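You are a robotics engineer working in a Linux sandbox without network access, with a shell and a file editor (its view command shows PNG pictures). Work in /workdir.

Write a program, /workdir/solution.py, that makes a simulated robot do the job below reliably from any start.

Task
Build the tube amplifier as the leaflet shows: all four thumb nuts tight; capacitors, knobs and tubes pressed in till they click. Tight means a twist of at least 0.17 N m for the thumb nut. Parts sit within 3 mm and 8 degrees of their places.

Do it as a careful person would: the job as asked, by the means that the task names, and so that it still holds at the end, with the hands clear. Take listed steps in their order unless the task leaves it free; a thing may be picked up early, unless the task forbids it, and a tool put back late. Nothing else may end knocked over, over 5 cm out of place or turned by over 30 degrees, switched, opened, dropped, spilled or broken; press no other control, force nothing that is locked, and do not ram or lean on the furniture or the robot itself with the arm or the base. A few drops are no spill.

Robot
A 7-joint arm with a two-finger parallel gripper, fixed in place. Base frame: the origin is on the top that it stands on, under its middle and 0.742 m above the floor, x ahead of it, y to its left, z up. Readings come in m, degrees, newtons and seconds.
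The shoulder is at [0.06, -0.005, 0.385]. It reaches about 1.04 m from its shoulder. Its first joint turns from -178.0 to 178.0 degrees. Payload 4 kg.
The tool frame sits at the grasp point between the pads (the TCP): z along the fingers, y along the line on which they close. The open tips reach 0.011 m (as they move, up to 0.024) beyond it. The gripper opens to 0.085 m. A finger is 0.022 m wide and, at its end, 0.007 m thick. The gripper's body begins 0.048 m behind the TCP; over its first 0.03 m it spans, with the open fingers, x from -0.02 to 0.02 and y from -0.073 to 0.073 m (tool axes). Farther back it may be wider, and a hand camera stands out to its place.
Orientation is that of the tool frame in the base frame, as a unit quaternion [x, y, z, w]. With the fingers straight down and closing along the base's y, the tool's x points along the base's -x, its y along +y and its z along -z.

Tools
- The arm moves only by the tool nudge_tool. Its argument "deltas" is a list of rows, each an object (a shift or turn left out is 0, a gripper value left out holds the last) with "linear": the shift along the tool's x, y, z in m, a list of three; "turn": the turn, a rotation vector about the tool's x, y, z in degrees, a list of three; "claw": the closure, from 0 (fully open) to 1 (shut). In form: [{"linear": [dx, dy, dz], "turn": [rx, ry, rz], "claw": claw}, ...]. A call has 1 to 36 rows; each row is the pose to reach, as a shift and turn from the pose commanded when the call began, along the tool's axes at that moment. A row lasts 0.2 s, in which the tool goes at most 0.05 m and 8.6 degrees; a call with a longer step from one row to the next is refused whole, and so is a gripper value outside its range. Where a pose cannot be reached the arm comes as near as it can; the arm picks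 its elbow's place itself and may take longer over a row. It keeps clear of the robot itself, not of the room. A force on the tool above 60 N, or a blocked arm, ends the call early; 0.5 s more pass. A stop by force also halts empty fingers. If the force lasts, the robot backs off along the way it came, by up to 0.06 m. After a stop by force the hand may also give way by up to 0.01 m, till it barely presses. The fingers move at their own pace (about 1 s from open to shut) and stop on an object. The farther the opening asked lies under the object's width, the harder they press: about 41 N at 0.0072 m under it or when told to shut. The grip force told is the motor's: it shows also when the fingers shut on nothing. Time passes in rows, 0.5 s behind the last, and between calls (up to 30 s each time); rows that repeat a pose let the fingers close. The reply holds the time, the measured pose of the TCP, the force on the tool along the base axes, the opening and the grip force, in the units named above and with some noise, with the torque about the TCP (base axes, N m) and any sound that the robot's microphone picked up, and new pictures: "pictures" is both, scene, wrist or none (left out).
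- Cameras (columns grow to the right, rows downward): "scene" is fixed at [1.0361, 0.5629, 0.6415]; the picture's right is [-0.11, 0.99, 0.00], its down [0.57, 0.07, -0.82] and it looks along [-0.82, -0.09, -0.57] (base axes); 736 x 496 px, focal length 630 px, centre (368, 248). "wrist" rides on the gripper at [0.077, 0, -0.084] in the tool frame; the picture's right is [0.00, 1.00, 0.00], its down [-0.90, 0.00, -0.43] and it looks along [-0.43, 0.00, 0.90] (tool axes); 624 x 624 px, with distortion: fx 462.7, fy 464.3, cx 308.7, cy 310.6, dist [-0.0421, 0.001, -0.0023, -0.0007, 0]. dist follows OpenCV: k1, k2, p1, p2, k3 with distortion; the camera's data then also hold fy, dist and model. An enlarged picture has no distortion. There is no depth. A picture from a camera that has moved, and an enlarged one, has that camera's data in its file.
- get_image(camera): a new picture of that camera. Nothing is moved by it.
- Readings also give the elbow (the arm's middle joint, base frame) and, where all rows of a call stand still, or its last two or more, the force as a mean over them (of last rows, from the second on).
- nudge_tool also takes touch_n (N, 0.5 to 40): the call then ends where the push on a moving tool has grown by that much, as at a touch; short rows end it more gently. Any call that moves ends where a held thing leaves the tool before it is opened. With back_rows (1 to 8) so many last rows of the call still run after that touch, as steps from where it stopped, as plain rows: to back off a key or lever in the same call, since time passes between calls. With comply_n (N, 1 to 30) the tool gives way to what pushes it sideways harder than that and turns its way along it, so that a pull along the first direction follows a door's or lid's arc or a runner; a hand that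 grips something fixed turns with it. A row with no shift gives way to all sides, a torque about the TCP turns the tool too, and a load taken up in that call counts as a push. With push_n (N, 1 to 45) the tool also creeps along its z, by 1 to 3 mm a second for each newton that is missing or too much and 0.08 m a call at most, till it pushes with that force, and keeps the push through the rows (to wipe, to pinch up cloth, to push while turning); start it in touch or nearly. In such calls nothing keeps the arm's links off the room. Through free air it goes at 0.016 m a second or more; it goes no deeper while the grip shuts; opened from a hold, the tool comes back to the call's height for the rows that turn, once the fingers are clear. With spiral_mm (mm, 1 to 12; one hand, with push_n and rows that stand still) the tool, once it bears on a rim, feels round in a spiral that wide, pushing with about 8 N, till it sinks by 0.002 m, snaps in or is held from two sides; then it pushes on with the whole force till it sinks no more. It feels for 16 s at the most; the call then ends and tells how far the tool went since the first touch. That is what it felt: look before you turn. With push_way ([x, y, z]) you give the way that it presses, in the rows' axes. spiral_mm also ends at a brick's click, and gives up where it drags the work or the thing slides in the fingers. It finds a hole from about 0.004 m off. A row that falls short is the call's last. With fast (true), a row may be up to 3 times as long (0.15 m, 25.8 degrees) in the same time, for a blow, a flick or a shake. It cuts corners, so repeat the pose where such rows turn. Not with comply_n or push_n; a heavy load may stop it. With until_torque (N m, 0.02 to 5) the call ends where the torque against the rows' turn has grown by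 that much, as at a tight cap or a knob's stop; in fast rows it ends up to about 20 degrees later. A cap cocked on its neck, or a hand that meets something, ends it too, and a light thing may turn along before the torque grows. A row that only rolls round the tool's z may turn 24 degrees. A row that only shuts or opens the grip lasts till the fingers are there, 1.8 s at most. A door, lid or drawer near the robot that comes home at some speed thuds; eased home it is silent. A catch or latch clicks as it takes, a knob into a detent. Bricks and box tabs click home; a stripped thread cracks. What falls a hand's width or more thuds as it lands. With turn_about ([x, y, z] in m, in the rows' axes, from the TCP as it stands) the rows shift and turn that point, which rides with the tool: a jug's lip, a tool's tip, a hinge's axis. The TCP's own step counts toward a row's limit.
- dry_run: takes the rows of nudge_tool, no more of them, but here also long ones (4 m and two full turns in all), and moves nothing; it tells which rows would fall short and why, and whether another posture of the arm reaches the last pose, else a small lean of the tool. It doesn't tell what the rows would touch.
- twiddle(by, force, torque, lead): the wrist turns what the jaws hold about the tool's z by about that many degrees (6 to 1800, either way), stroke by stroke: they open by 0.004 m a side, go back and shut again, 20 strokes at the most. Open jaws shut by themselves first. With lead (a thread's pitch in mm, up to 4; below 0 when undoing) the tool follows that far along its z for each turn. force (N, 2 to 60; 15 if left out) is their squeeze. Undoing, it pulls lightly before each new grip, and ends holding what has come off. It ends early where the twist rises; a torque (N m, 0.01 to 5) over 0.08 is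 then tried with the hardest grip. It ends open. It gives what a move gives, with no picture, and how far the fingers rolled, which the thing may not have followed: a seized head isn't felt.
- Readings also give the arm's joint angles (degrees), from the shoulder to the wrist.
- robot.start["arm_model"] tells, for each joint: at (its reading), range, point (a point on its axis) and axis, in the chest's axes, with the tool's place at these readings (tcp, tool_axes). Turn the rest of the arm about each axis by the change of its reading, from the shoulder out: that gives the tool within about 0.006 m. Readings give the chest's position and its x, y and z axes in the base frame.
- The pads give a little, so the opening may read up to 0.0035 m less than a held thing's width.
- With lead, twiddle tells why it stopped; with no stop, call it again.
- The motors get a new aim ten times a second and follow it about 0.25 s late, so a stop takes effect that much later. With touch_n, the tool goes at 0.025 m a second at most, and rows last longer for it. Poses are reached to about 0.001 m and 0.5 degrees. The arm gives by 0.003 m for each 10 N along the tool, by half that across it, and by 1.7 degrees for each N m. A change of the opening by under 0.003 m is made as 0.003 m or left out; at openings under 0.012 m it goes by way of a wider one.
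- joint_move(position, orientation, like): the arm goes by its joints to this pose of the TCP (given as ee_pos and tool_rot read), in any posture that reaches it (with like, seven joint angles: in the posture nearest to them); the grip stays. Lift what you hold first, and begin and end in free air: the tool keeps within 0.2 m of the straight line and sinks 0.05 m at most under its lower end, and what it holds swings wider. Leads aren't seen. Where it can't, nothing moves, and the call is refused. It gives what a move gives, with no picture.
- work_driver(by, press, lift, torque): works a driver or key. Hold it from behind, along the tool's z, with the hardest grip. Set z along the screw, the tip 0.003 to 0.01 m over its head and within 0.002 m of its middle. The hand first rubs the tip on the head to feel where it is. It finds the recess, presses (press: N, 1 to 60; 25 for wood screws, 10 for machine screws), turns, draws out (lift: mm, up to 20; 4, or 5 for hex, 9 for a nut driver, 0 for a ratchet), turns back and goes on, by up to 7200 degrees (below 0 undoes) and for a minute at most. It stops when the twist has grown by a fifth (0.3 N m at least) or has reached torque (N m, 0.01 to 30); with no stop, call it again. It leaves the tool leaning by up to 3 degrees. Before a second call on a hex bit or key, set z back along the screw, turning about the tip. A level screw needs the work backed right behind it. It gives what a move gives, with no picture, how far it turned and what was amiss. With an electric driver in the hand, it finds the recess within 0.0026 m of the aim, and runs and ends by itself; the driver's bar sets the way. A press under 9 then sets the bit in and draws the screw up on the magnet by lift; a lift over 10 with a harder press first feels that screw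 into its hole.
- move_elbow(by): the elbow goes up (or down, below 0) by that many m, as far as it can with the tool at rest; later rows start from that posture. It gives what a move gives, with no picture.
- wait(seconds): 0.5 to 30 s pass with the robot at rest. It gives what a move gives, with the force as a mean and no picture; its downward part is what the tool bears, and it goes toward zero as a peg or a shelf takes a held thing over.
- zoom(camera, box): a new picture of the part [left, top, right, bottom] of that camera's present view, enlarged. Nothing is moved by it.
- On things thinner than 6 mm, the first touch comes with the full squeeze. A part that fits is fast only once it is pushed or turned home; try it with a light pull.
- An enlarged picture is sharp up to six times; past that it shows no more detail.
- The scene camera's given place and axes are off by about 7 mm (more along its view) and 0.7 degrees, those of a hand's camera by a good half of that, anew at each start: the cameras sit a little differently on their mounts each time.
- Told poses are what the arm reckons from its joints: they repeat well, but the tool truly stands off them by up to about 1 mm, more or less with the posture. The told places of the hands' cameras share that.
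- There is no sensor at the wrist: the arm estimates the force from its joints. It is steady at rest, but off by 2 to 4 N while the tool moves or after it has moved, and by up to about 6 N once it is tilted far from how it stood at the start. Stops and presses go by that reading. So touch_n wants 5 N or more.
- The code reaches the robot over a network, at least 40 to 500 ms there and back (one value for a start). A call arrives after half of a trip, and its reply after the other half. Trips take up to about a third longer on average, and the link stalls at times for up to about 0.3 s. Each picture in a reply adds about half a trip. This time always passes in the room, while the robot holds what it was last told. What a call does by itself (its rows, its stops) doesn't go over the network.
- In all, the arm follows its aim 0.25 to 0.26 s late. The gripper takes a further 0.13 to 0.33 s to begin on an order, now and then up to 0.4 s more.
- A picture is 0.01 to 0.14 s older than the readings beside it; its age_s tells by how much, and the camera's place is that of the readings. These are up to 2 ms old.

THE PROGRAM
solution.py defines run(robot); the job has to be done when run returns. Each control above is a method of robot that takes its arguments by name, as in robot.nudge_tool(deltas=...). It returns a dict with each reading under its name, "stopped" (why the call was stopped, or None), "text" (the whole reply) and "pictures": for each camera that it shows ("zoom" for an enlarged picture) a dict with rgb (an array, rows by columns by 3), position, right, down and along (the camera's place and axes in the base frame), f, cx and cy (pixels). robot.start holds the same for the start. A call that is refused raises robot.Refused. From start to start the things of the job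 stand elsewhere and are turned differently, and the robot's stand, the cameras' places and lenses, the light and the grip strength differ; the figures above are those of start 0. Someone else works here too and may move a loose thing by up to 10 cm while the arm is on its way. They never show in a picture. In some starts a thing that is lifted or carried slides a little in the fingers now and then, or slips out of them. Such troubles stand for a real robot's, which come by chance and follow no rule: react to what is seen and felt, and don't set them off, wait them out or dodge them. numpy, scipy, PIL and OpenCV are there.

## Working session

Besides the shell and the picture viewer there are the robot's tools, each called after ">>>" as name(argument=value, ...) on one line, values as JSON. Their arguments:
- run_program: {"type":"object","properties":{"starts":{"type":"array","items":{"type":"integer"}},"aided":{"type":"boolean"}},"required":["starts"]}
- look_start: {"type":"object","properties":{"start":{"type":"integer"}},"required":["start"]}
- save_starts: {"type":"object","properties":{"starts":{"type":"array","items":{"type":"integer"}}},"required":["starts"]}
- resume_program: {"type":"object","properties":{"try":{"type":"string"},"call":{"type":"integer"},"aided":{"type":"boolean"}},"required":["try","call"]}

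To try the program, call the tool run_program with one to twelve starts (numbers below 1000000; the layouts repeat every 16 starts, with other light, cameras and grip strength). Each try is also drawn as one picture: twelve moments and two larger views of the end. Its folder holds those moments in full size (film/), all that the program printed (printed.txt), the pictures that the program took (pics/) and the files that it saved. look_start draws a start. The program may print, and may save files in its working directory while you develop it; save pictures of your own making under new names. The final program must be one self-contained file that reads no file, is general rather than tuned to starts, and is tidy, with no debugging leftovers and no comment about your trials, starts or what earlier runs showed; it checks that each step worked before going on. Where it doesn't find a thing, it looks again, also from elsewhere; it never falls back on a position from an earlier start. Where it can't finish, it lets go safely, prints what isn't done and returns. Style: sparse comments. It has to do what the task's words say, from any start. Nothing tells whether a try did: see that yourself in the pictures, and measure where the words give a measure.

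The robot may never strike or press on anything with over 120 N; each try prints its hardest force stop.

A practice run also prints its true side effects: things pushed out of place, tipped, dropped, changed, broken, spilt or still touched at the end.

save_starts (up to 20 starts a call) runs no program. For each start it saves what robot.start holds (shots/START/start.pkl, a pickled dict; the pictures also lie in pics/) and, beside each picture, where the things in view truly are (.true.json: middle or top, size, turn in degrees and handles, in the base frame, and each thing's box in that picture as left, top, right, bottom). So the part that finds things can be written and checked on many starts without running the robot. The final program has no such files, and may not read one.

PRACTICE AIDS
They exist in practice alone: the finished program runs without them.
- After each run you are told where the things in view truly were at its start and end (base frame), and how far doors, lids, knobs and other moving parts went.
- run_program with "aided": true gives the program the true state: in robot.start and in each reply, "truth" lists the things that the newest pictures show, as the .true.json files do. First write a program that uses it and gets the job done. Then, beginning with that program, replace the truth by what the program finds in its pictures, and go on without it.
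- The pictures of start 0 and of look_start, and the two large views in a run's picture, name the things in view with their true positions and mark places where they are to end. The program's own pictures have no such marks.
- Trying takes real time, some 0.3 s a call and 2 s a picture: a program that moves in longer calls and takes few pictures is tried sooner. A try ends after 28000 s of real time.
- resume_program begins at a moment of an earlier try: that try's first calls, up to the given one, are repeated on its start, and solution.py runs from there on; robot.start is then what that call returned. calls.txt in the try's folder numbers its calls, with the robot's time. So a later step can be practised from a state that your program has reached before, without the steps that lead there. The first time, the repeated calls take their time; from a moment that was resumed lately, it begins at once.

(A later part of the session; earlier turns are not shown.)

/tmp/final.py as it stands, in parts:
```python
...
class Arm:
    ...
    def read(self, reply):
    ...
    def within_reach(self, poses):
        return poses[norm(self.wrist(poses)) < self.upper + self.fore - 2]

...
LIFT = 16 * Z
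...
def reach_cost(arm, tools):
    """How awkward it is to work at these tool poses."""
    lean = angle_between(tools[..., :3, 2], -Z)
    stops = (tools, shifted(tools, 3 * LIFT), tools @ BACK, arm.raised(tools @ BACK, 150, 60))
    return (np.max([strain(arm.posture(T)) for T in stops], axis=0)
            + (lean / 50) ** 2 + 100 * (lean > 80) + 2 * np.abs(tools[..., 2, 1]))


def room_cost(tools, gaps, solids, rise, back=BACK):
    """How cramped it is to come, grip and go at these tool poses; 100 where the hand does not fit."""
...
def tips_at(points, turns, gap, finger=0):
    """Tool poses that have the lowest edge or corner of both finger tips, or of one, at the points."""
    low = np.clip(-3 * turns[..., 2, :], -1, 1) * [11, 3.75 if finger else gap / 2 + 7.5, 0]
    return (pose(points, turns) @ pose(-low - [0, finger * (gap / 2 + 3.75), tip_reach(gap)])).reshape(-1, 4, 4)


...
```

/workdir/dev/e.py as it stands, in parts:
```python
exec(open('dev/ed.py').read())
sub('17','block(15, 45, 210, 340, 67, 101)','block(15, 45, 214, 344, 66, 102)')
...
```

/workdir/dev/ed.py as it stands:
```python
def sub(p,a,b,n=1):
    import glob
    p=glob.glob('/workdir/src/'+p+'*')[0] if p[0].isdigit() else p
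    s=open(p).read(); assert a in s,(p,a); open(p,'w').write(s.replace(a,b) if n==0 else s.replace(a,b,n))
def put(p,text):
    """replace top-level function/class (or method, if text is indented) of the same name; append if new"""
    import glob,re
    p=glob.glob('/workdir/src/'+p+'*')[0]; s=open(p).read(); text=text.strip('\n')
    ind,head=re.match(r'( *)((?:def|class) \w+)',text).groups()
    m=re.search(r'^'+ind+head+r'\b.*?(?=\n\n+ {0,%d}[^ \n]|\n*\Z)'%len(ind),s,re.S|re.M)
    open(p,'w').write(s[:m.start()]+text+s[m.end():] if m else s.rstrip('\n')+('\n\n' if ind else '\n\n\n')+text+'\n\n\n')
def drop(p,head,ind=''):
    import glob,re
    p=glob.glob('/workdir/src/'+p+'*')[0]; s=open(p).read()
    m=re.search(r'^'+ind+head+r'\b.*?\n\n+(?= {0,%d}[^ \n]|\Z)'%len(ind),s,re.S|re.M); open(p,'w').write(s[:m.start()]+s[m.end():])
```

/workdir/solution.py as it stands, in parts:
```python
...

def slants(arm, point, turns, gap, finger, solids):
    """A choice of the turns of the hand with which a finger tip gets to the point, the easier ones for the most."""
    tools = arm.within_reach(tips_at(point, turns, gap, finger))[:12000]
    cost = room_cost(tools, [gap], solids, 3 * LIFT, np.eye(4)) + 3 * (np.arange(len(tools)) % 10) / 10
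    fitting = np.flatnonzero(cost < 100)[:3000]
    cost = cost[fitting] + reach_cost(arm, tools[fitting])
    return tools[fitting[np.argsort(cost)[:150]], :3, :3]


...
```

>>> run_program(starts=[1090,1093,1097,1102])

```text
start 1090: the program ran to its end; ended at 351 s after 179 calls; force stops 0; side effects: none; picture: runs/046_start1090/film.png
truly, at the start (base frame, m): amplifier plinth middle [0.475, 0.267, 0.042], turned -3.0 degrees; circuit board middle [0.219, 0.35, 0.028], turned -3.0 degrees; cover plate middle [0.746, 0.268, 0.023], turned -3.0 degrees; brass spacer middle [0.182, 0.138, 0.019], turned -100.0 degrees; brass spacer middle [0.188, 0.216, 0.019], turned -3.0 degrees; brass spacer middle [0.332, 0.011, 0.01], turned 92.0 degrees; brass spacer middle [0.433, 0.051, 0.01], turned -161.0 degrees; capacitor middle [0.399, 0.425, 0.014], turned -16.0 degrees; capacitor middle [0.348, 0.42, 0.014], turned -132.0 degrees; thumb nut middle [0.646, 0.168, 0.011], turned -3.0 degrees; thumb nut middle [0.697, 0.088, 0.002], turned 77.0 degrees; thumb nut middle [0.79, 0.107, 0.011], turned 60.0 degrees; thumb nut middle [0.712, 0.137, 0.011], turned -54.0 degrees; amplifier tube middle [0.49, 0.397, 0.018], turned -84.0 degrees; amplifier tube middle [0.736, 0.379, 0.042], turned -3.0 degrees; control knob middle [0.386, 0.158, 0.013], turned 107.0 degrees
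truly, at the end (base frame, m): amplifier plinth middle [0.475, 0.267, 0.042], turned -3.0 degrees; circuit board middle [0.219, 0.35, 0.028], turned -3.0 degrees; cover plate middle [0.746, 0.268, 0.023], turned -3.0 degrees; brass spacer middle [0.182, 0.138, 0.019], turned -100.0 degrees; brass spacer middle [0.188, 0.216, 0.019], turned -3.0 degrees; brass spacer middle [0.332, 0.011, 0.01], turned 92.0 degrees; brass spacer middle [0.433, 0.051, 0.01], turned -161.0 degrees; capacitor middle [0.7, -0.015, 0.005], turned -17.0 degrees; capacitor middle [0.349, 0.419, 0.014], turned -43.0 degrees; thumb nut middle [0.646, 0.168, 0.011], turned -3.0 degrees; thumb nut middle [0.697, 0.088, 0.002], turned 77.0 degrees; thumb nut middle [0.79, 0.107, 0.011], turned 60.0 degrees; thumb nut middle [0.712, 0.137, 0.011], turned -54.0 degrees; amplifier tube middle [0.744, 0.042, 0.009], turned 24.0 degrees; amplifier tube middle [0.736, 0.379, 0.042], turned -3.0 degrees; control knob middle [0.386, 0.158, 0.013], turned 107.0 degrees

start 1093: the program ran to its end; ended at 590 s after 247 calls; force stops 0; side effects: none; picture: runs/046_start1093/film.png
truly, at the start (base frame, m): amplifier plinth middle [0.421, 0.419, 0.039], turned 12.0 degrees; circuit board middle [0.152, 0.435, 0.025], turned 12.0 degrees; cover plate middle [0.682, 0.489, 0.021], turned 12.0 degrees; brass spacer middle [0.106, 0.288, 0.016], turned 12.0 degrees; brass spacer middle [0.155, 0.298, 0.016], turned 12.0 degrees; brass spacer middle [0.357, 0.135, 0.007], turned -52.0 degrees; brass spacer middle [0.545, 0.325, 0.016], turned -160.0 degrees; capacitor middle [0.34, 0.535, 0.011], turned 28.0 degrees; capacitor middle [0.393, 0.559, 0.011], turned -165.0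 degrees; thumb nut middle [0.604, 0.318, 0.008], turned 127.0 degrees; thumb nut middle [0.832, 0.368, 0.008], turned 39.0 degrees; thumb nut middle [0.671, 0.225, -0.001], turned 144.0 degrees; thumb nut middle [0.695, 0.303, -0.001], turned 152.0 degrees; amplifier tube middle [0.49, 0.553, 0.015], turned -174.0 degrees; amplifier tube middle [0.645, 0.593, 0.04], turned 12.0 degrees; control knob middle [0.449, 0.212, 0.002], turned 71.0 degrees
truly, at the end (base frame, m): amplifier plinth middle [0.421, 0.419, 0.039], turned 12.0 degrees; circuit board middle [0.152, 0.435, 0.025], turned 12.0 degrees; cover plate middle [0.682, 0.489, 0.021], turned 12.0 degrees; brass spacer middle [0.106, 0.288, 0.016], turned 12.0 degrees; brass spacer middle [0.155, 0.298, 0.016], turned 12.0 degrees; brass spacer middle [0.357, 0.135, 0.007], turned -52.0 degrees; brass spacer middle [0.545, 0.325, 0.016], turned -160.0 degrees; capacitor middle [0.636, 0.373, 0.011], turned 18.0 degrees; capacitor middle [0.393, 0.558, 0.011], turned -76.0 degrees; thumb nut middle [0.604, 0.318, 0.008], turned 127.0 degrees; thumb nut middle [0.832, 0.368, 0.008], turned 39.0 degrees; thumb nut middle [0.671, 0.225, -0.001], turned 144.0 degrees; thumb nut middle [0.695, 0.303, -0.001], turned 152.0 degrees; amplifier tube middle [0.599, 0.24, 0.006], turned -121.0 degrees; amplifier tube middle [0.645, 0.593, 0.04], turned 12.0 degrees; control knob middle [0.449, 0.212, 0.002], turned 71.0 degrees

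start 1097: the program ran to its end; ended at 468 s after 200 calls; force stops 0; side effects: none; picture: runs/046_start1097/film.png
truly, at the start (base frame, m): amplifier plinth middle [0.221, 0.518, 0.045], turned 34.0 degrees; circuit board middle [-0.034, 0.433, 0.032], turned 34.0 degrees; cover plate middle [0.438, 0.68, 0.027], turned 34.0 degrees; brass spacer middle [-0.022, 0.279, 0.023], turned 34.0 degrees; brass spacer middle [0.02, 0.306, 0.023], turned 34.0 degrees; brass spacer middle [0.151, 0.268, 0.006], turned 35.0 degrees; brass spacer middle [0.252, 0.386, 0.023], turned 136.0 degrees; capacitor middle [0.03, 0.562, 0.018], turned -116.0 degrees; capacitor middle [0.138, 0.608, 0.018], turned -33.0 degrees; thumb nut middle [0.468, 0.422, 0.006], turned -163.0 degrees; thumb nut middle [0.519, 0.478, 0.006], turned 65.0 degrees; thumb nut middle [0.603, 0.601, 0.015], turned -65.0 degrees; thumb nut middle [0.485, 0.562, 0.015], turned 91.0 degrees; amplifier tube middle [0.17, 0.654, 0.022], turned -164.0 degrees; amplifier tube middle [0.365, 0.763, 0.046], turned 34.0 degrees; control knob middle [0.362, 0.411, 0.008], turned 114.0 degrees
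truly, at the end (base frame, m): amplifier plinth middle [0.221, 0.518, 0.045], turned 34.0 degrees; circuit board middle [-0.034, 0.433, 0.032], turned 34.0 degrees; cover plate middle [0.438, 0.68, 0.027], turned 34.0 degrees; brass spacer middle [-0.022, 0.279, 0.023], turned 34.0 degrees; brass spacer middle [0.02, 0.306, 0.023], turned 34.0 degrees; brass spacer middle [0.151, 0.268, 0.006], turned 35.0 degrees; brass spacer middle [0.252, 0.386, 0.023], turned 136.0 degrees; capacitor middle [0.031, 0.561, 0.018], turned -27.0 degrees; capacitor middle [0.564, 0.397, 0.009], turned 55.0 degrees; thumb nut middle [0.468, 0.422, 0.006], turned -163.0 degrees; thumb nut middle [0.519, 0.478, 0.006], turned 65.0 degrees; thumb nut middle [0.603, 0.601, 0.015], turned -65.0 degrees; thumb nut middle [0.485, 0.562, 0.015], turned 91.0 degrees; amplifier tube middle [0.421, 0.542, 0.022], turned -122.0 degrees; amplifier tube middle [0.365, 0.763, 0.046], turned 34.0 degrees; control knob middle [0.362, 0.411, 0.008], turned 114.0 degrees

start 1102: the program ran to its end; ended at 260 s after 121 calls; force stops 0; side effects: none; picture: runs/046_start1102/film.png
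truly, at the start (base frame, m): amplifier plinth middle [0.366, 0.422, 0.043], turned -167.0 degrees; circuit board middle [0.077, 0.424, 0.029], turned 12.0 degrees; cover plate middle [0.607, 0.482, 0.025], turned 12.0 degrees; brass spacer middle [0.033, 0.276, 0.02], turned 12.0 degrees; brass spacer middle [0.082, 0.286, 0.02], turned 12.0 degrees; brass spacer middle [0.376, 0.249, 0.011], turned 31.0 degrees; brass spacer middle [0.334, 0.215, 0.011], turned -10.0 degrees; capacitor middle [0.315, 0.53, 0.015], turned 109.0 degrees; capacitor middle [0.348, 0.544, 0.017], turned 12.0 degrees; thumb nut middle [0.572, 0.301, 0.009], turned -100.0 degrees; thumb nut middle [0.591, 0.372, 0.012], turned 12.0 degrees; thumb nut middle [0.682, 0.323, 0.009], turned -122.0 degrees; thumb nut middle [0.621, 0.297, 0.003], turned 94.0 degrees; amplifier tube middle [0.403, 0.566, 0.019], turned -112.0 degrees; amplifier tube middle [0.558, 0.625, 0.019], turned -171.0 degrees; control knob middle [0.441, 0.226, 0.006], turned 140.0 degrees
truly, at the end (base frame, m): amplifier plinth middle [0.366, 0.422, 0.043], turned -167.0 degrees; circuit board middle [0.077, 0.424, 0.029], turned 12.0 degrees; cover plate middle [0.607, 0.482, 0.025], turned 12.0 degrees; brass spacer middle [0.033, 0.276, 0.02], turned 12.0 degrees; brass spacer middle [0.082, 0.286, 0.02], turned 12.0 degrees; brass spacer middle [0.376, 0.249, 0.011], turned 31.0 degrees; brass spacer middle [0.334, 0.215, 0.011], turned -10.0 degrees; capacitor middle [0.239, 0.525, 0.015], turned 155.0 degrees; capacitor middle [0.348, 0.544, 0.017], turned 12.0 degrees; thumb nut middle [0.572, 0.301, 0.009], turned -100.0 degrees; thumb nut middle [0.591, 0.372, 0.012], turned 12.0 degrees; thumb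 nut middle [0.682, 0.323, 0.009], turned -122.0 degrees; thumb nut middle [0.621, 0.297, 0.003], turned 94.0 degrees; amplifier tube middle [0.719, 0.193, 0.01], turned -159.0 degrees; amplifier tube middle [0.558, 0.623, 0.019], turned -94.0 degrees; control knob middle [0.441, 0.226, 0.006], turned 140.0 degrees
```

```bash
cd /workdir; for r in runs/046_*; do echo $r $(cat $r/rss.txt); sed -n '/LAID/,/##/p;/SKIP/p' $r/out.txt | grep -oP "(?<=inspect ).* h[-0-9]*|^S\?? \D+[0-9. ]+|PUSH|TROUBLE.*|SKIP.*|GOT IT|put|take -?\d+ [0-9.]+|Error.*" | sed 's/\.[0-9]* / /2g' | tr '\n' '|' | sed 's/GOT IT|/GOT IT\n/g'; echo; done
```

```text
runs/046_start1090 215 MB 96 s
S capacitor 0.54 |capacitor 0.71 [72 165 8.3] t90 h-0|take 90 9.8|put|capacitor 0.76 [239 -280 0.2] t90 h-104|take 30 7.3|GOT IT
tube 0.07 [35 138 37.5] t92 h-95|S? tube 0.45 0 |tube 0.47 [87 163 12.9] t93 h179|take 90 9.1|put|tube 0.41 [278 -220 3.5] t94 h110|take 55 6.2|GOT IT
SKIP 'NoneType' object has no attribute 'width'|
runs/046_start1093 218 MB 115 s
capacitor 0.08 [-204 127 18.1] t0 h-11|S capacitor 0.53 |capacitor 0.7 [-141 164 7.4] t90 h-0|take 90 9.6|put|capacitor 0.68 [200 -98 8.8] t89 h-84|take -45 7.5|GOT IT
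tube 0.05 [-122 114 26.1] t0 h-11|S? tube 0.41 0 |tube 0.47 [-51 162 12.8] t93 h179|take 90 8.8|put|tube 0.4 [138 -220 4.2] t92 h141|take -55 5.9|GOT IT
knob 0.12 [1 131 12.1] t93 h90|S? knob 0.55 0 |knob 0.62 [79 163 10.6] t91 h-1|take 90 8.4|put|knob 0.72 [100 -300 2.2] t90 h110|take 35 6.9|GOT IT

runs/046_start1097 215 MB 118 s
capacitor 0.06 [-93 147 9.] t95 h-88|S capacitor 0.53 |capacitor 0.7 [-25 164 7.8] t90 h-179|take 90 10.5|put|capacitor 0.69 [221 -299 0.] t90 h109|take 30 7.3|GOT IT
tube 0.08 [10 137 37.6] t94 h-88|S? tube 0.42 0 |tube 0.4 [67 162 12.6] t93 h178|take 90 9.1|put|tube 0.46 [179 -100 12.2] t94 h128|take 55 6.9|GOT IT
SKIP 'NoneType' object has no attribute 'width'|
runs/046_start1102 215 MB 89 s
take -90 5.3|SKIP the capacitor is not where it was|tube 0.08 [44 121 59.2] t0 h-12|S? tube 0.43 0 |tube 0.44 [114 162 12.5] t93 h179|take 90 8.6|put|tube 0.43 [315 -302 4.1] t93 h108|take 35 5.7|GOT IT
SKIP 'NoneType' object has no attribute 'width'|
```

```bash
cd /workdir; export OMP_NUM_THREADS=1; python3 - <<'EOF'
exec(open('dev/ed.py').read())
put('40','''def slants(arm, point, turns, gap, finger, solids):
    """A varied choice of the easier turns of the hand with which a finger tip gets to the point."""
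    tools = arm.within_reach(tips_at(point, turns, gap, finger))[:12000]
    cost = room_cost(tools, [gap], solids, 3 * LIFT, np.eye(4)) + 0.3 * (np.arange(len(tools)) % 10)
    fitting = np.flatnonzero(cost < 100)[:3000]
    cost = cost[fitting] + reach_cost(arm, tools[fitting])
    return tools[fitting[np.argsort(cost)[:150]], :3, :3]''')
EOF
python3 dev/final.py; cp solution.py bak/final_v2.py; rm -rf bak/src_ctx7; cp -r src bak/src_ctx7
```

```text
unused top ['run']
unused local guess_poses {'score'}
unused def run
unused attrs set()
1965 lines
```

>>> run_program(starts=[20000,30001,40002,50004,60006,70007,80008,90010,100011,110012,120013,130015])

```text
start 20000: the program ran to its end; ended at 2477 s after 904 calls; force stops 0; side effects: none; picture: runs/047_start20000/film.png
truly, at the start (base frame, m): amplifier plinth middle [0.159, 0.549, 0.044], turned 42.0 degrees; circuit board middle [-0.081, 0.426, 0.03], turned 42.0 degrees; cover plate middle [0.349, 0.742, 0.026], turned 42.0 degrees; brass spacer middle [-0.046, 0.276, 0.021], turned 42.0 degrees; brass spacer middle [-0.009, 0.31, 0.021], turned 42.0 degrees; brass spacer middle [0.197, 0.308, 0.012], turned -108.0 degrees; brass spacer middle [0.153, 0.226, 0.012], turned -61.0 degrees; capacitor middle [-0.002, 0.593, 0.016], turned -54.0 degrees; capacitor middle [0.048, 0.623, 0.016], turned -66.0 degrees; thumb nut middle [0.405, 0.51, 0.004], turned -61.0 degrees; thumb nut middle [0.494, 0.616, 0.004], turned -53.0 degrees; thumb nut middle [0.521, 0.667, 0.01], turned 87.0 degrees; thumb nut middle [0.514, 0.544, 0.004], turned 43.0 degrees; amplifier tube middle [0.15, 0.698, 0.021], turned -103.0 degrees; amplifier tube middle [0.214, 0.858, 0.016], turned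 74.0 degrees; control knob middle [0.32, 0.528, 0.016], turned 32.0 degrees
truly, at the end (base frame, m): amplifier plinth middle [0.159, 0.55, 0.044], turned 42.0 degrees; circuit board middle [0.159, 0.55, 0.061], turned 42.0 degrees; cover plate middle [0.159, 0.55, 0.087], turned 42.0 degrees; brass spacer middle [0.255, 0.575, 0.055], turned 61.0 degrees; brass spacer middle [0.193, 0.643, 0.055], turned 80.0 degrees; brass spacer middle [0.125, 0.457, 0.055], turned -32.0 degrees; thumb nut middle [0.193, 0.643, 0.078], turned -93.0 degrees; thumb nut middle [0.255, 0.575, 0.078], turned -94.0 degrees; thumb nut middle [0.124, 0.456, 0.078], turned -166.0 degrees; thumb nut middle [0.063, 0.525, 0.078], turned 75.0 degrees; amplifier tube middle [0.189, 0.599, 0.099], turned 21.0 degrees; amplifier tube middle [0.107, 0.525, 0.099], turned 119.0 degrees; control knob middle [0.183, 0.523, 0.082], turned 85.0 degrees; control knob middle [0.217, 0.554, 0.082], turned 128.0 degrees; control knob middle [0.15, 0.493, 0.082], turned -88.0 degrees; project board middle [0.152, 0.557, 0.009], turned 42.0 degrees
capacitor: the arm stopped on its way (stopped in row 11: the held thing left the tool; the commanded pose is now the measured one)
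knob: the arm stopped on its way (stopped in row 10: the held thing left the tool; the commanded pose is now the measured one)
The amplifier is built.

start 30001: the program ran to its end; ended at 1947 s after 730 calls; force stops 0; side effects: none; picture: runs/047_start30001/film.png
truly, at the start (base frame, m): amplifier plinth middle [0.504, 0.316, 0.037], turned 0.0 degrees; circuit board middle [0.243, 0.384, 0.023], turned 0.0 degrees; cover plate middle [0.774, 0.332, 0.019], turned 0.0 degrees; brass spacer middle [0.169, 0.248, 0.014], turned 0.0 degrees; brass spacer middle [0.219, 0.249, 0.014], turned 0.0 degrees; brass spacer middle [0.308, 0.149, 0.005], turned -154.0 degrees; brass spacer middle [0.649, 0.088, 0.005], turned 176.0 degrees; capacitor middle [0.391, 0.427, 0.009], turned -88.0 degrees; capacitor middle [0.607, 0.429, 0.009], turned 60.0 degrees; thumb nut middle [0.676, 0.157, 0.002], turned -149.0 degrees; thumb nut middle [0.908, 0.153, -0.003], turned -113.0 degrees; thumb nut middle [0.75, -0.001, -0.003], turned -178.0 degrees; thumb nut middle [0.744, 0.095, -0.003], turned 22.0 degrees; amplifier tube middle [0.546, 0.463, 0.014], turned -156.0 degrees; amplifier tube middle [0.758, 0.442, 0.038], turned 0.0 degrees; control knob middle [0.434, 0.17, 0.009], turned 149.0 degrees
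truly, at the end (base frame, m): amplifier plinth middle [0.504, 0.316, 0.037], turned 0.0 degrees; circuit board middle [0.505, 0.316, 0.054], turned 0.0 degrees; cover plate middle [0.504, 0.316, 0.08], turned 0.0 degrees; brass spacer middle [0.592, 0.271, 0.048], turned -36.0 degrees; brass spacer middle [0.592, 0.363, 0.048], turned -25.0 degrees; brass spacer middle [0.416, 0.27, 0.048], turned 153.0 degrees; thumb nut middle [0.592, 0.27, 0.071], turned -23.0 degrees; thumb nut middle [0.416, 0.27, 0.071], turned -102.0 degrees; thumb nut middle [0.592, 0.362, 0.071], turned -162.0 degrees; thumb nut middle [0.416, 0.362, 0.071], turned 48.0 degrees; amplifier tube middle [0.45, 0.332, 0.092], turned 111.0 degrees; amplifier tube middle [0.56, 0.332, 0.092], turned 2.0 degrees; control knob middle [0.55, 0.28, 0.075], turned 111.0 degrees; control knob middle [0.505, 0.28, 0.075], turned -84.0 degrees; control knob middle [0.46, 0.28, 0.075], turned 111.0 degrees; project board middle [0.504, 0.326, 0.002], turned 0.0 degrees
thumb nut: the arm stopped on its way (stopped in row 10: the held thing left the tool; the commanded pose is now the measured one)
The amplifier is built.

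start 40002: the program ran to its end; ended at 1997 s after 692 calls; force stops 0; side effects: none; picture: runs/047_start40002/film.png
truly, at the start (base frame, m): amplifier plinth middle [0.475, 0.267, 0.042], turned -3.0 degrees; circuit board middle [0.219, 0.35, 0.028], turned -3.0 degrees; cover plate middle [0.746, 0.268, 0.023], turned -3.0 degrees; brass spacer middle [0.182, 0.138, 0.019], turned -100.0 degrees; brass spacer middle [0.188, 0.216, 0.019], turned -3.0 degrees; brass spacer middle [0.332, 0.011, 0.01], turned 92.0 degrees; brass spacer middle [0.433, 0.051, 0.01], turned -161.0 degrees; capacitor middle [0.399, 0.425, 0.014], turned -16.0 degrees; capacitor middle [0.348, 0.42, 0.014], turned -132.0 degrees; thumb nut middle [0.646, 0.168, 0.011], turned -3.0 degrees; thumb nut middle [0.697, 0.088, 0.002], turned 77.0 degrees; thumb nut middle [0.79, 0.107, 0.011], turned 60.0 degrees; thumb nut middle [0.712, 0.137, 0.011], turned -54.0 degrees; amplifier tube middle [0.49, 0.397, 0.018], turned -84.0 degrees; amplifier tube middle [0.736, 0.379, 0.042], turned -3.0 degrees; control knob middle [0.386, 0.158, 0.013], turned 107.0 degrees
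truly, at the end (base frame, m): amplifier plinth middle [0.476, 0.267, 0.042], turned -3.0 degrees; circuit board middle [0.477, 0.267, 0.059], turned -3.0 degrees; cover plate middle [0.477, 0.267, 0.085], turned -3.0 degrees; brass spacer middle [0.561, 0.216, 0.052], turned -40.0 degrees; brass spacer middle [0.566, 0.308, 0.052], turned 117.0 degrees; thumb nut middle [0.391, 0.317, 0.075], turned -26.0 degrees; thumb nut middle [0.562, 0.216, 0.075], turned 47.0 degrees; thumb nut middle [0.386, 0.226, 0.075], turned 64.0 degrees; thumb nut middle [0.566, 0.308, 0.075], turned -53.0 degrees; amplifier tube middle [0.423, 0.286, 0.097], turned 136.0 degrees; amplifier tube middle [0.533, 0.28, 0.097], turned 0.0 degrees; control knob middle [0.52, 0.229, 0.079], turned 51.0 degrees; control knob middle [0.43, 0.233, 0.079], turned -161.0 degrees; control knob middle [0.475, 0.231, 0.079], turned 107.0 degrees; project board middle [0.476, 0.277, 0.007], turned -3.0 degrees; amplifier leaflet middle [0.489, 0.541, 0.128], turned -3.0 degrees
The amplifier is built.

start 50004: the program ran to its end; ended at 1996 s after 734 calls; force stops 0; side effects: none; picture: runs/047_start50004/film.png
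truly, at the start (base frame, m): amplifier plinth middle [0.48, 0.198, 0.039], turned -13.0 degrees; circuit board middle [0.242, 0.324, 0.025], turned -13.0 degrees; cover plate middle [0.747, 0.154, 0.021], turned -13.0 degrees; brass spacer middle [0.139, 0.208, 0.016], turned -13.0 degrees; brass spacer middle [0.188, 0.197, 0.016], turned -13.0 degrees; brass spacer middle [0.281, 0.069, 0.007], turned 79.0 degrees; brass spacer middle [0.43, -0.022, 0.007], turned 10.0 degrees; capacitor middle [0.441, 0.349, 0.011], turned 99.0 degrees; capacitor middle [0.608, 0.305, 0.011], turned -135.0 degrees; thumb nut middle [0.624, -0.031, -0.001], turned 37.0 degrees; thumb nut middle [0.732, 0.003, 0.008], turned -62.0 degrees; thumb nut middle [0.712, -0.1, -0.001], turned -107.0 degrees; thumb nut middle [0.668, 0.013, 0.008], turned 166.0 degrees; amplifier tube middle [0.554, 0.305, 0.016], turned -52.0 degrees; amplifier tube middle [0.78, 0.298, 0.016], turned 152.0 degrees; control knob middle [0.55, 0.019, 0.006], turned 111.0 degrees
truly, at the end (base frame, m): amplifier plinth middle [0.48, 0.198, 0.039], turned -13.0 degrees; circuit board middle [0.481, 0.198, 0.056], turned -13.0 degrees; cover plate middle [0.481, 0.198, 0.082], turned -13.0 degrees; brass spacer middle [0.384, 0.173, 0.05], turned 61.0 degrees; brass spacer middle [0.556, 0.133, 0.05], turned 40.0 degrees; thumb nut middle [0.576, 0.223, 0.073], turned 37.0 degrees; thumb nut middle [0.405, 0.262, 0.073], turned -35.0 degrees; thumb nut middle [0.556, 0.134, 0.073], turned -97.0 degrees; thumb nut middle [0.384, 0.173, 0.073], turned -167.0 degrees; amplifier tube middle [0.538, 0.201, 0.094], turned 36.0 degrees; amplifier tube middle [0.431, 0.225, 0.094], turned 118.0 degrees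; control knob middle [0.429, 0.172, 0.077], turned -123.0 degrees; control knob middle [0.517, 0.153, 0.077], turned -153.0 degrees; control knob middle [0.473, 0.162, 0.077], turned -142.0 degrees; project board middle [0.483, 0.208, 0.004], turned -13.0 degrees; amplifier leaflet middle [0.54, 0.466, 0.126], turned -13.0 degrees
circuit board: the circuit board is not where it was
The amplifier is built.

start 60006: the program ran to its end; ended at 2098 s after 808 calls; force stops 0; side effects: none; picture: runs/047_start60006/film.png
truly, at the start (base frame, m): amplifier plinth middle [0.493, 0.274, 0.044], turned -5.0 degrees; circuit board middle [0.239, 0.364, 0.03], turned -5.0 degrees; cover plate middle [0.763, 0.267, 0.026], turned -5.0 degrees; brass spacer middle [0.154, 0.235, 0.021], turned -5.0 degrees; brass spacer middle [0.204, 0.231, 0.021], turned -5.0 degrees; brass spacer middle [0.369, 0.072, 0.012], turned -41.0 degrees; brass spacer middle [0.34, 0.095, 0.012], turned -2.0 degrees; capacitor middle [0.538, 0.384, 0.016], turned -149.0 degrees; capacitor middle [0.635, 0.402, 0.016], turned -123.0 degrees; thumb nut middle [0.641, 0.156, 0.013], turned -28.0 degrees; thumb nut middle [0.711, 0.004, 0.004], turned -95.0 degrees; thumb nut middle [0.732, 0.108, 0.013], turned -4.0 degrees; thumb nut middle [0.879, 0.12, 0.013], turned 113.0 degrees; amplifier tube middle [0.687, 0.384, 0.045], turned -5.0 degrees; amplifier tube middle [0.769, 0.417, 0.02], turned 2.0 degrees; control knob middle [0.354, 0.116, 0.009], turned 179.0 degrees
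truly, at the end (base frame, m): amplifier plinth middle [0.493, 0.274, 0.044], turned -5.0 degrees; circuit board middle [0.494, 0.274, 0.061], turned -5.0 degrees; cover plate middle [0.494, 0.275, 0.087], turned -5.0 degrees; thumb nut middle [0.585, 0.313, 0.078], turned -11.0 degrees; thumb nut middle [0.577, 0.221, 0.078], turned -79.0 degrees; thumb nut middle [0.409, 0.327, 0.078], turned 22.0 degrees; thumb nut middle [0.402, 0.235, 0.078], turned 125.0 degrees; amplifier tube middle [0.55, 0.286, 0.099], turned -14.0 degrees; amplifier tube middle [0.44, 0.295, 0.099], turned 35.0 degrees; control knob middle [0.446, 0.242, 0.082], turned -20.0 degrees; control knob middle [0.536, 0.235, 0.082], turned 85.0 degrees; control knob middle [0.491, 0.238, 0.082], turned 5.0 degrees; project board middle [0.494, 0.284, 0.009], turned -5.0 degrees; amplifier leaflet middle [0.515, 0.548, 0.131], turned -5.0 degrees
circuit board: the arm stopped on its way (stopped in row 5: the held thing left the tool; the commanded pose is now the measured one)
circuit board: the circuit board is not where it was
circuit board: the arm stopped on its way (stopped in row 8: the held thing left the tool; the commanded pose is now the measured one)
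The amplifier is built.

start 70007: the program ran to its end; ended at 1915 s after 725 calls; force stops 0; side effects: none; picture: runs/047_start70007/film.png
truly, at the start (base frame, m): amplifier plinth middle [0.447, 0.222, 0.041], turned -12.0 degrees; circuit board middle [0.206, 0.344, 0.027], turned -12.0 degrees; cover plate middle [0.714, 0.182, 0.023], turned -12.0 degrees; brass spacer middle [0.134, 0.119, 0.009], turned -154.0 degrees; brass spacer middle [0.154, 0.217, 0.018], turned -12.0 degrees; brass spacer middle [0.242, 0.038, 0.009], turned 125.0 degrees; brass spacer middle [0.463, 0.074, 0.018], turned -1.0 degrees; capacitor middle [0.415, 0.359, 0.013], turned 158.0 degrees; capacitor middle [0.366, 0.354, 0.013], turned 133.0 degrees; thumb nut middle [0.616, 0.055, 0.01], turned -178.0 degrees; thumb nut middle [0.612, -0.006, 0.001], turned -16.0 degrees; thumb nut middle [0.761, 0.046, 0.01], turned 80.0 degrees; thumb nut middle [0.715, -0.004, 0.001], turned 61.0 degrees; amplifier tube middle [0.607, 0.292, 0.017], turned 153.0 degrees; amplifier tube middle [0.828, 0.402, 0.008], turned 32.0 degrees; control knob middle [0.398, 0.007, 0.004], turned 8.0 degrees
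truly, at the end (base frame, m): amplifier plinth middle [0.447, 0.222, 0.041], turned -12.0 degrees; circuit board middle [0.448, 0.223, 0.058], turned -12.0 degrees; cover plate middle [0.448, 0.223, 0.084], turned -12.0 degrees; brass spacer middle [0.352, 0.195, 0.051], turned -82.0 degrees; brass spacer middle [0.542, 0.25, 0.051], turned -36.0 degrees; brass spacer middle [0.524, 0.16, 0.051], turned 131.0 degrees; thumb nut middle [0.37, 0.285, 0.074], turned -152.0 degrees; thumb nut middle [0.543, 0.25, 0.074], turned 5.0 degrees; thumb nut middle [0.524, 0.16, 0.074], turned 85.0 degrees; thumb nut middle [0.352, 0.195, 0.074], turned 33.0 degrees; amplifier tube middle [0.505, 0.228, 0.096], turned 37.0 degrees; amplifier tube middle [0.397, 0.25, 0.096], turned -100.0 degrees; control knob middle [0.485, 0.179, 0.079], turned -15.0 degrees; control knob middle [0.441, 0.188, 0.079], turned -129.0 degrees; control knob middle [0.397, 0.197, 0.079], turned -67.0 degrees; project board middle [0.449, 0.232, 0.006], turned -12.0 degrees
The amplifier is built.

start 80008: the program ran to its end; ended at 2110 s after 739 calls; force stops 0; side effects: none; picture: runs/047_start80008/film.png
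truly, at the start (base frame, m): amplifier plinth middle [0.452, 0.296, 0.045], turned 2.0 degrees; circuit board middle [0.19, 0.357, 0.031], turned 2.0 degrees; cover plate middle [0.721, 0.321, 0.027], turned 2.0 degrees; brass spacer middle [0.119, 0.219, 0.022], turned 2.0 degrees; brass spacer middle [0.169, 0.221, 0.022], turned 2.0 degrees; brass spacer middle [0.286, 0.134, 0.013], turned 38.0 degrees; brass spacer middle [0.415, 0.084, 0.013], turned -23.0 degrees; capacitor middle [0.313, 0.403, 0.017], turned -129.0 degrees; capacitor middle [0.477, 0.427, 0.019], turned 2.0 degrees; thumb nut middle [0.613, 0.166, 0.014], turned 86.0 degrees; thumb nut middle [0.681, 0.136, 0.005], turned -155.0 degrees; thumb nut middle [0.664, 0.069, 0.005], turned -126.0 degrees; thumb nut middle [0.792, 0.182, 0.014], turned -71.0 degrees; amplifier tube middle [0.534, 0.434, 0.022], turned -75.0 degrees; amplifier tube middle [0.786, 0.566, 0.013], turned 39.0 degrees; control knob middle [0.434, 0.17, 0.017], turned 107.0 degrees
truly, at the end (base frame, m): amplifier plinth middle [0.452, 0.296, 0.045], turned 2.0 degrees; circuit board middle [0.452, 0.297, 0.062], turned 2.0 degrees; cover plate middle [0.453, 0.297, 0.088], turned 2.0 degrees; thumb nut middle [0.366, 0.248, 0.079], turned 139.0 degrees; thumb nut middle [0.539, 0.345, 0.078], turned 92.0 degrees; thumb nut middle [0.363, 0.34, 0.079], turned -86.0 degrees; thumb nut middle [0.542, 0.253, 0.079], turned -59.0 degrees; amplifier tube middle [0.507, 0.314, 0.1], turned 94.0 degrees; amplifier tube middle [0.397, 0.311, 0.1], turned -53.0 degrees; control knob middle [0.498, 0.262, 0.083], turned 71.0 degrees; control knob middle [0.453, 0.261, 0.083], turned 168.0 degrees; control knob middle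 [0.408, 0.26, 0.083], turned 53.0 degrees; project board middle [0.452, 0.306, 0.01], turned 2.0 degrees; amplifier leaflet middle [0.442, 0.571, 0.132], turned 2.0 degrees
thumb nut: the fingers have missed the thumb nut
The amplifier is built.

start 90010: the program ran to its end; ended at 1931 s after 752 calls; force stops 0; side effects: none; picture: runs/047_start90010/film.png
truly, at the start (base frame, m): amplifier plinth middle [0.23, 0.526, 0.037], turned 32.0 degrees; circuit board middle [-0.028, 0.449, 0.023], turned 32.0 degrees; cover plate middle [0.452, 0.681, 0.018], turned 32.0 degrees; brass spacer middle [-0.02, 0.294, 0.014], turned 32.0 degrees; brass spacer middle [0.069, 0.233, -0.003], turned 31.0 degrees; brass spacer middle [0.358, 0.34, 0.005], turned 131.0 degrees; brass spacer middle [0.124, 0.237, 0.005], turned 109.0 degrees; capacitor middle [0.126, 0.578, 0.009], turned 5.0 degrees; capacitor middle [0.074, 0.565, 0.009], turned -111.0 degrees; thumb nut middle [0.463, 0.487, 0.003], turned 44.0 degrees; thumb nut middle [0.474, 0.571, 0.006], turned 32.0 degrees; thumb nut middle [0.512, 0.514, 0.002], turned -41.0 degrees; thumb nut middle [0.556, 0.57, 0.006], turned 20.0 degrees; amplifier tube middle [0.228, 0.695, 0.013], turned -44.0 degrees; amplifier tube middle [0.381, 0.767, 0.038], turned 32.0 degrees; control knob middle [0.351, 0.39, -0.001], turned -28.0 degrees
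truly, at the end (base frame, m): amplifier plinth middle [0.23, 0.526, 0.037], turned 32.0 degrees; circuit board middle [0.23, 0.527, 0.054], turned 32.0 degrees; cover plate middle [0.23, 0.526, 0.08], turned 32.0 degrees; brass spacer middle [0.281, 0.611, 0.047], turned 50.0 degrees; brass spacer middle [0.33, 0.533, 0.047], turned 79.0 degrees; thumb nut middle [0.329, 0.533, 0.07], turned -154.0 degrees; thumb nut middle [0.131, 0.519, 0.07], turned -18.0 degrees; thumb nut middle [0.281, 0.611, 0.07], turned 85.0 degrees; thumb nut middle [0.18, 0.441, 0.07], turned 27.0 degrees; amplifier tube middle [0.175, 0.512, 0.092], turned 141.0 degrees; amplifier tube middle [0.269, 0.569, 0.092], turned 41.0 degrees; control knob middle [0.287, 0.52, 0.075], turned -76.0 degrees; control knob middle [0.211, 0.473, 0.075], turned -55.0 degrees; control knob middle [0.249, 0.496, 0.075], turned -132.0 degrees; project board middle [0.225, 0.535, 0.002], turned 32.0 degrees; amplifier leaflet middle [0.086, 0.76, 0.124], turned 32.0 degrees
The amplifier is built.

start 100011: the program ran to its end; ended at 2103 s after 798 calls; force stops 0; side effects: none; picture: runs/047_start100011/film.png
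truly, at the start (base frame, m): amplifier plinth middle [0.262, 0.495, 0.04], turned 32.0 degrees; circuit board middle [0.004, 0.419, 0.026], turned 32.0 degrees; cover plate middle [0.484, 0.649, 0.021], turned 32.0 degrees; brass spacer middle [0.011, 0.264, 0.017], turned 32.0 degrees; brass spacer middle [0.053, 0.29, 0.017], turned 32.0 degrees; brass spacer middle [0.173, 0.349, 0.017], turned -163.0 degrees; brass spacer middle [0.335, 0.226, 0.008], turned -87.0 degrees; capacitor middle [0.152, 0.391, 0.012], turned -82.0 degrees; capacitor middle [0.153, 0.546, 0.012], turned 61.0 degrees; thumb nut middle [0.515, 0.373, 0.0], turned 152.0 degrees; thumb nut middle [0.721, 0.584, 0.0], turned -166.0 degrees; thumb nut middle [0.645, 0.573, 0.009], turned -58.0 degrees; thumb nut middle [0.595, 0.48, 0.0], turned 136.0 degrees; amplifier tube middle [0.297, 0.673, 0.016], turned 66.0 degrees; amplifier tube middle [0.35, 0.812, 0.007], turned -23.0 degrees; control knob middle [0.214, 0.314, 0.011], turned 84.0 degrees
truly, at the end (base frame, m): amplifier plinth middle [0.262, 0.495, 0.04], turned 32.0 degrees; circuit board middle [0.263, 0.496, 0.057], turned 32.0 degrees; cover plate middle [0.262, 0.495, 0.083], turned 32.0 degrees; brass spacer middle [0.211, 0.41, 0.05], turned 25.0 degrees; brass spacer middle [0.361, 0.502, 0.05], turned 1.0 degrees; brass spacer middle [0.313, 0.58, 0.05], turned -175.0 degrees; thumb nut middle [0.163, 0.488, 0.073], turned 121.0 degrees; thumb nut middle [0.211, 0.41, 0.073], turned -155.0 degrees; thumb nut middle [0.361, 0.502, 0.073], turned -4.0 degrees; thumb nut middle [0.313, 0.58, 0.073], turned 146.0 degrees; amplifier tube middle [0.301, 0.538, 0.095], turned 7.0 degrees; amplifier tube middle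 [0.207, 0.48, 0.095], turned -73.0 degrees; control knob middle [0.32, 0.488, 0.077], turned 45.0 degrees; control knob middle [0.281, 0.465, 0.077], turned -138.0 degrees; control knob middle [0.243, 0.441, 0.077], turned -161.0 degrees; project board middle [0.257, 0.504, 0.005], turned 32.0 degrees
The amplifier is built.

start 110012: the program ran to its end; ended at 2178 s after 809 calls; force stops 0; side effects: none; picture: runs/047_start110012/film.png
truly, at the start (base frame, m): amplifier plinth middle [0.427, 0.362, 0.044], turned 9.0 degrees; circuit board middle [0.159, 0.391, 0.03], turned 9.0 degrees; cover plate middle [0.691, 0.418, 0.026], turned 9.0 degrees; brass spacer middle [0.106, 0.246, 0.021], turned 9.0 degrees; brass spacer middle [0.155, 0.254, 0.021], turned 9.0 degrees; brass spacer middle [0.293, 0.284, 0.021], turned 22.0 degrees; brass spacer middle [0.404, 0.114, 0.012], turned 136.0 degrees; capacitor middle [0.269, 0.484, 0.016], turned 175.0 degrees; capacitor middle [0.463, 0.471, 0.016], turned -49.0 degrees; thumb nut middle [0.636, 0.141, 0.004], turned 30.0 degrees; thumb nut middle [0.765, 0.226, 0.004], turned 168.0 degrees; thumb nut middle [0.786, 0.3, 0.013], turned -112.0 degrees; thumb nut middle [0.706, 0.193, 0.004], turned -106.0 degrees; amplifier tube middle [0.548, 0.519, 0.021], turned -166.0 degrees; amplifier tube middle [0.713, 0.588, 0.017], turned 58.0 degrees; control knob middle [0.33, 0.233, 0.016], turned -33.0 degrees
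truly, at the end (base frame, m): amplifier plinth middle [0.427, 0.362, 0.044], turned 9.0 degrees; circuit board middle [0.427, 0.362, 0.061], turned 9.0 degrees; cover plate middle [0.428, 0.362, 0.087], turned 9.0 degrees; brass spacer middle [0.522, 0.33, 0.055], turned -29.0 degrees; brass spacer middle [0.507, 0.421, 0.055], turned 17.0 degrees; thumb nut middle [0.507, 0.421, 0.078], turned 171.0 degrees; thumb nut middle [0.521, 0.33, 0.078], turned -178.0 degrees; thumb nut middle [0.348, 0.302, 0.078], turned -89.0 degrees; thumb nut middle [0.333, 0.393, 0.078], turned 59.0 degrees; amplifier tube middle [0.479, 0.386, 0.099], turned 80.0 degrees; amplifier tube middle [0.37, 0.369, 0.099], turned -145.0 degrees; control knob middle [0.477, 0.333, 0.082], turned -76.0 degrees; control knob middle [0.388, 0.319, 0.082], turned 174.0 degrees; control knob middle [0.432, 0.326, 0.082], turned 66.0 degrees; project board middle [0.425, 0.372, 0.009], turned 9.0 degrees; amplifier leaflet middle [0.384, 0.633, 0.131], turned 9.0 degrees
circuit board: the circuit board is not where it was
capacitor: the arm stopped on its way (stopped in row 17: the held thing left the tool; the commanded pose is now the measured one)
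The amplifier is built.

start 120013: the program ran to its end; ended at 2446 s after 803 calls; force stops 0; side effects: none; picture: runs/047_start120013/film.png
truly, at the start (base frame, m): amplifier plinth middle [0.412, 0.417, 0.039], turned 13.0 degrees; circuit board middle [0.143, 0.427, 0.025], turned 13.0 degrees; cover plate middle [0.672, 0.493, 0.021], turned 13.0 degrees; brass spacer middle [0.101, 0.278, 0.016], turned 13.0 degrees; brass spacer middle [0.149, 0.29, 0.016], turned 13.0 degrees; brass spacer middle [0.338, 0.21, 0.007], turned 68.0 degrees; brass spacer middle [0.464, 0.175, 0.007], turned -60.0 degrees; capacitor middle [0.478, 0.557, 0.011], turned 41.0 degrees; capacitor middle [0.254, 0.538, 0.011], turned -69.0 degrees; thumb nut middle [0.631, 0.299, -0.001], turned -152.0 degrees; thumb nut middle [0.639, 0.357, 0.008], turned 147.0 degrees; thumb nut middle [0.731, 0.192, -0.001], turned 6.0 degrees; thumb nut middle [0.715, 0.326, 0.005], turned -59.0 degrees; amplifier tube middle [0.423, 0.533, 0.016], turned 151.0 degrees; amplifier tube middle [0.616, 0.758, 0.007], turned 101.0 degrees; control knob middle [0.552, 0.224, 0.002], turned -130.0 degrees
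truly, at the end (base frame, m): amplifier plinth middle [0.413, 0.417, 0.039], turned 13.0 degrees; circuit board middle [0.413, 0.418, 0.056], turned 13.0 degrees; cover plate middle [0.413, 0.417, 0.082], turned 13.0 degrees; brass spacer middle [0.337, 0.353, 0.05], turned -14.0 degrees; brass spacer middle [0.509, 0.393, 0.05], turned -22.0 degrees; brass spacer middle [0.489, 0.482, 0.05], turned -34.0 degrees; thumb nut middle [0.488, 0.482, 0.073], turned 104.0 degrees; thumb nut middle [0.316, 0.443, 0.073], turned 166.0 degrees; thumb nut middle [0.337, 0.353, 0.073], turned 62.0 degrees; thumb nut middle [0.509, 0.392, 0.073], turned 46.0 degrees; amplifier tube middle [0.463, 0.445, 0.094], turned -56.0 degrees; amplifier tube middle [0.603, 0.768, 0.007], turned 106.0 degrees; control knob middle [0.377, 0.372, 0.077], turned -92.0 degrees; control knob middle [0.465, 0.392, 0.077], turned 35.0 degrees; control knob middle [0.421, 0.382, 0.077], turned 120.0 degrees; project board middle [0.41, 0.427, 0.004], turned 13.0 degrees
thumb nut: the thumb nut is not where it was
knob: the knob does not sit in the fingers as it should
tube: the hand does not get at the tube
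tube: the hand does not get at the tube
tube: the hand does not get at the tube
tube: the hand does not get at the tube
tube: the hand does not get at the tube
tube: the hand does not get at the tube
tube: the hand does not get at the tube
tube: the hand does not get at the tube
Not done: tube

start 130015: the program ran to its end; ended at 2454 s after 844 calls; force stops 0; side effects: none; picture: runs/047_start130015/film.png
truly, at the start (base frame, m): amplifier plinth middle [0.45, 0.268, 0.042], turned 0.0 degrees; circuit board middle [0.206, 0.389, 0.029], turned -3.0 degrees; cover plate middle [0.733, 0.31, 0.024], turned -3.0 degrees; brass spacer middle [0.125, 0.258, 0.02], turned -3.0 degrees; brass spacer middle [0.175, 0.256, 0.02], turned -3.0 degrees; brass spacer middle [0.245, 0.173, 0.02], turned 116.0 degrees; brass spacer middle [0.275, 0.251, 0.02], turned -3.0 degrees; capacitor middle [0.398, 0.462, 0.015], turned -111.0 degrees; capacitor middle [0.602, 0.409, 0.015], turned 179.0 degrees; thumb nut middle [0.627, 0.069, 0.003], turned -33.0 degrees; thumb nut middle [0.846, 0.159, 0.012], turned -42.0 degrees; thumb nut middle [0.773, 0.137, 0.009], turned 175.0 degrees; thumb nut middle [0.73, 0.152, 0.012], turned 96.0 degrees; amplifier tube middle [0.548, 0.445, 0.019], turned 69.0 degrees; amplifier tube middle [0.723, 0.421, 0.043], turned -3.0 degrees; control knob middle [0.467, 0.095, 0.005], turned 157.0 degrees
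truly, at the end (base frame, m): amplifier plinth middle [0.45, 0.268, 0.042], turned 0.0 degrees; circuit board middle [0.451, 0.269, 0.059], turned 0.0 degrees; cover plate middle [0.45, 0.268, 0.085], turned 0.0 degrees; brass spacer middle [0.539, 0.314, 0.053], turned -19.0 degrees; brass spacer middle [0.539, 0.222, 0.053], turned 98.0 degrees; thumb nut middle [0.362, 0.315, 0.076], turned -39.0 degrees; thumb nut middle [0.538, 0.222, 0.076], turned -9.0 degrees; thumb nut middle [0.362, 0.223, 0.076], turned -160.0 degrees; thumb nut middle [0.538, 0.314, 0.076], turned 106.0 degrees; amplifier tube middle [0.396, 0.285, 0.097], turned 107.0 degrees; amplifier tube middle [0.506, 0.284, 0.097], turned -7.0 degrees; control knob middle [0.495, 0.232, 0.08], turned 123.0 degrees; control knob middle [0.405, 0.233, 0.08], turned -159.0 degrees; control knob middle [0.45, 0.233, 0.08], turned -47.0 degrees; project board middle [0.463, 0.318, 0.008], turned -3.0 degrees; amplifier leaflet middle [0.475, 0.582, 0.129], turned -3.0 degrees
circuit board: the arm stopped on its way (stopped in row 3: the held thing left the tool; the commanded pose is now the measured one)
circuit board: the arm stopped on its way (stopped in row 4: the held thing left the tool; the commanded pose is now the measured one)
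spacer: the arm stopped on its way (stopped in row 4: the held thing left the tool; the commanded pose is now the measured one)
thumb nut: the thumb nut is not where it was
The amplifier is built.
```

```bash
cd /workdir; cmp solution.py bak/final_v2.py && echo same; wc solution.py; ls; ls -d */047* 2>/dev/null; ls -d 047* 2>/dev/null
```

```text
same
 1964 13185 99390 solution.py
__pycache__
bak
dev
pics
runs
shots
solution.py
src
start0
runs/047_start100011
runs/047_start110012
runs/047_start120013
runs/047_start130015
runs/047_start20000
runs/047_start30001
runs/047_start40002
runs/047_start50004
runs/047_start60006
runs/047_start70007
runs/047_start80008
runs/047_start90010
```

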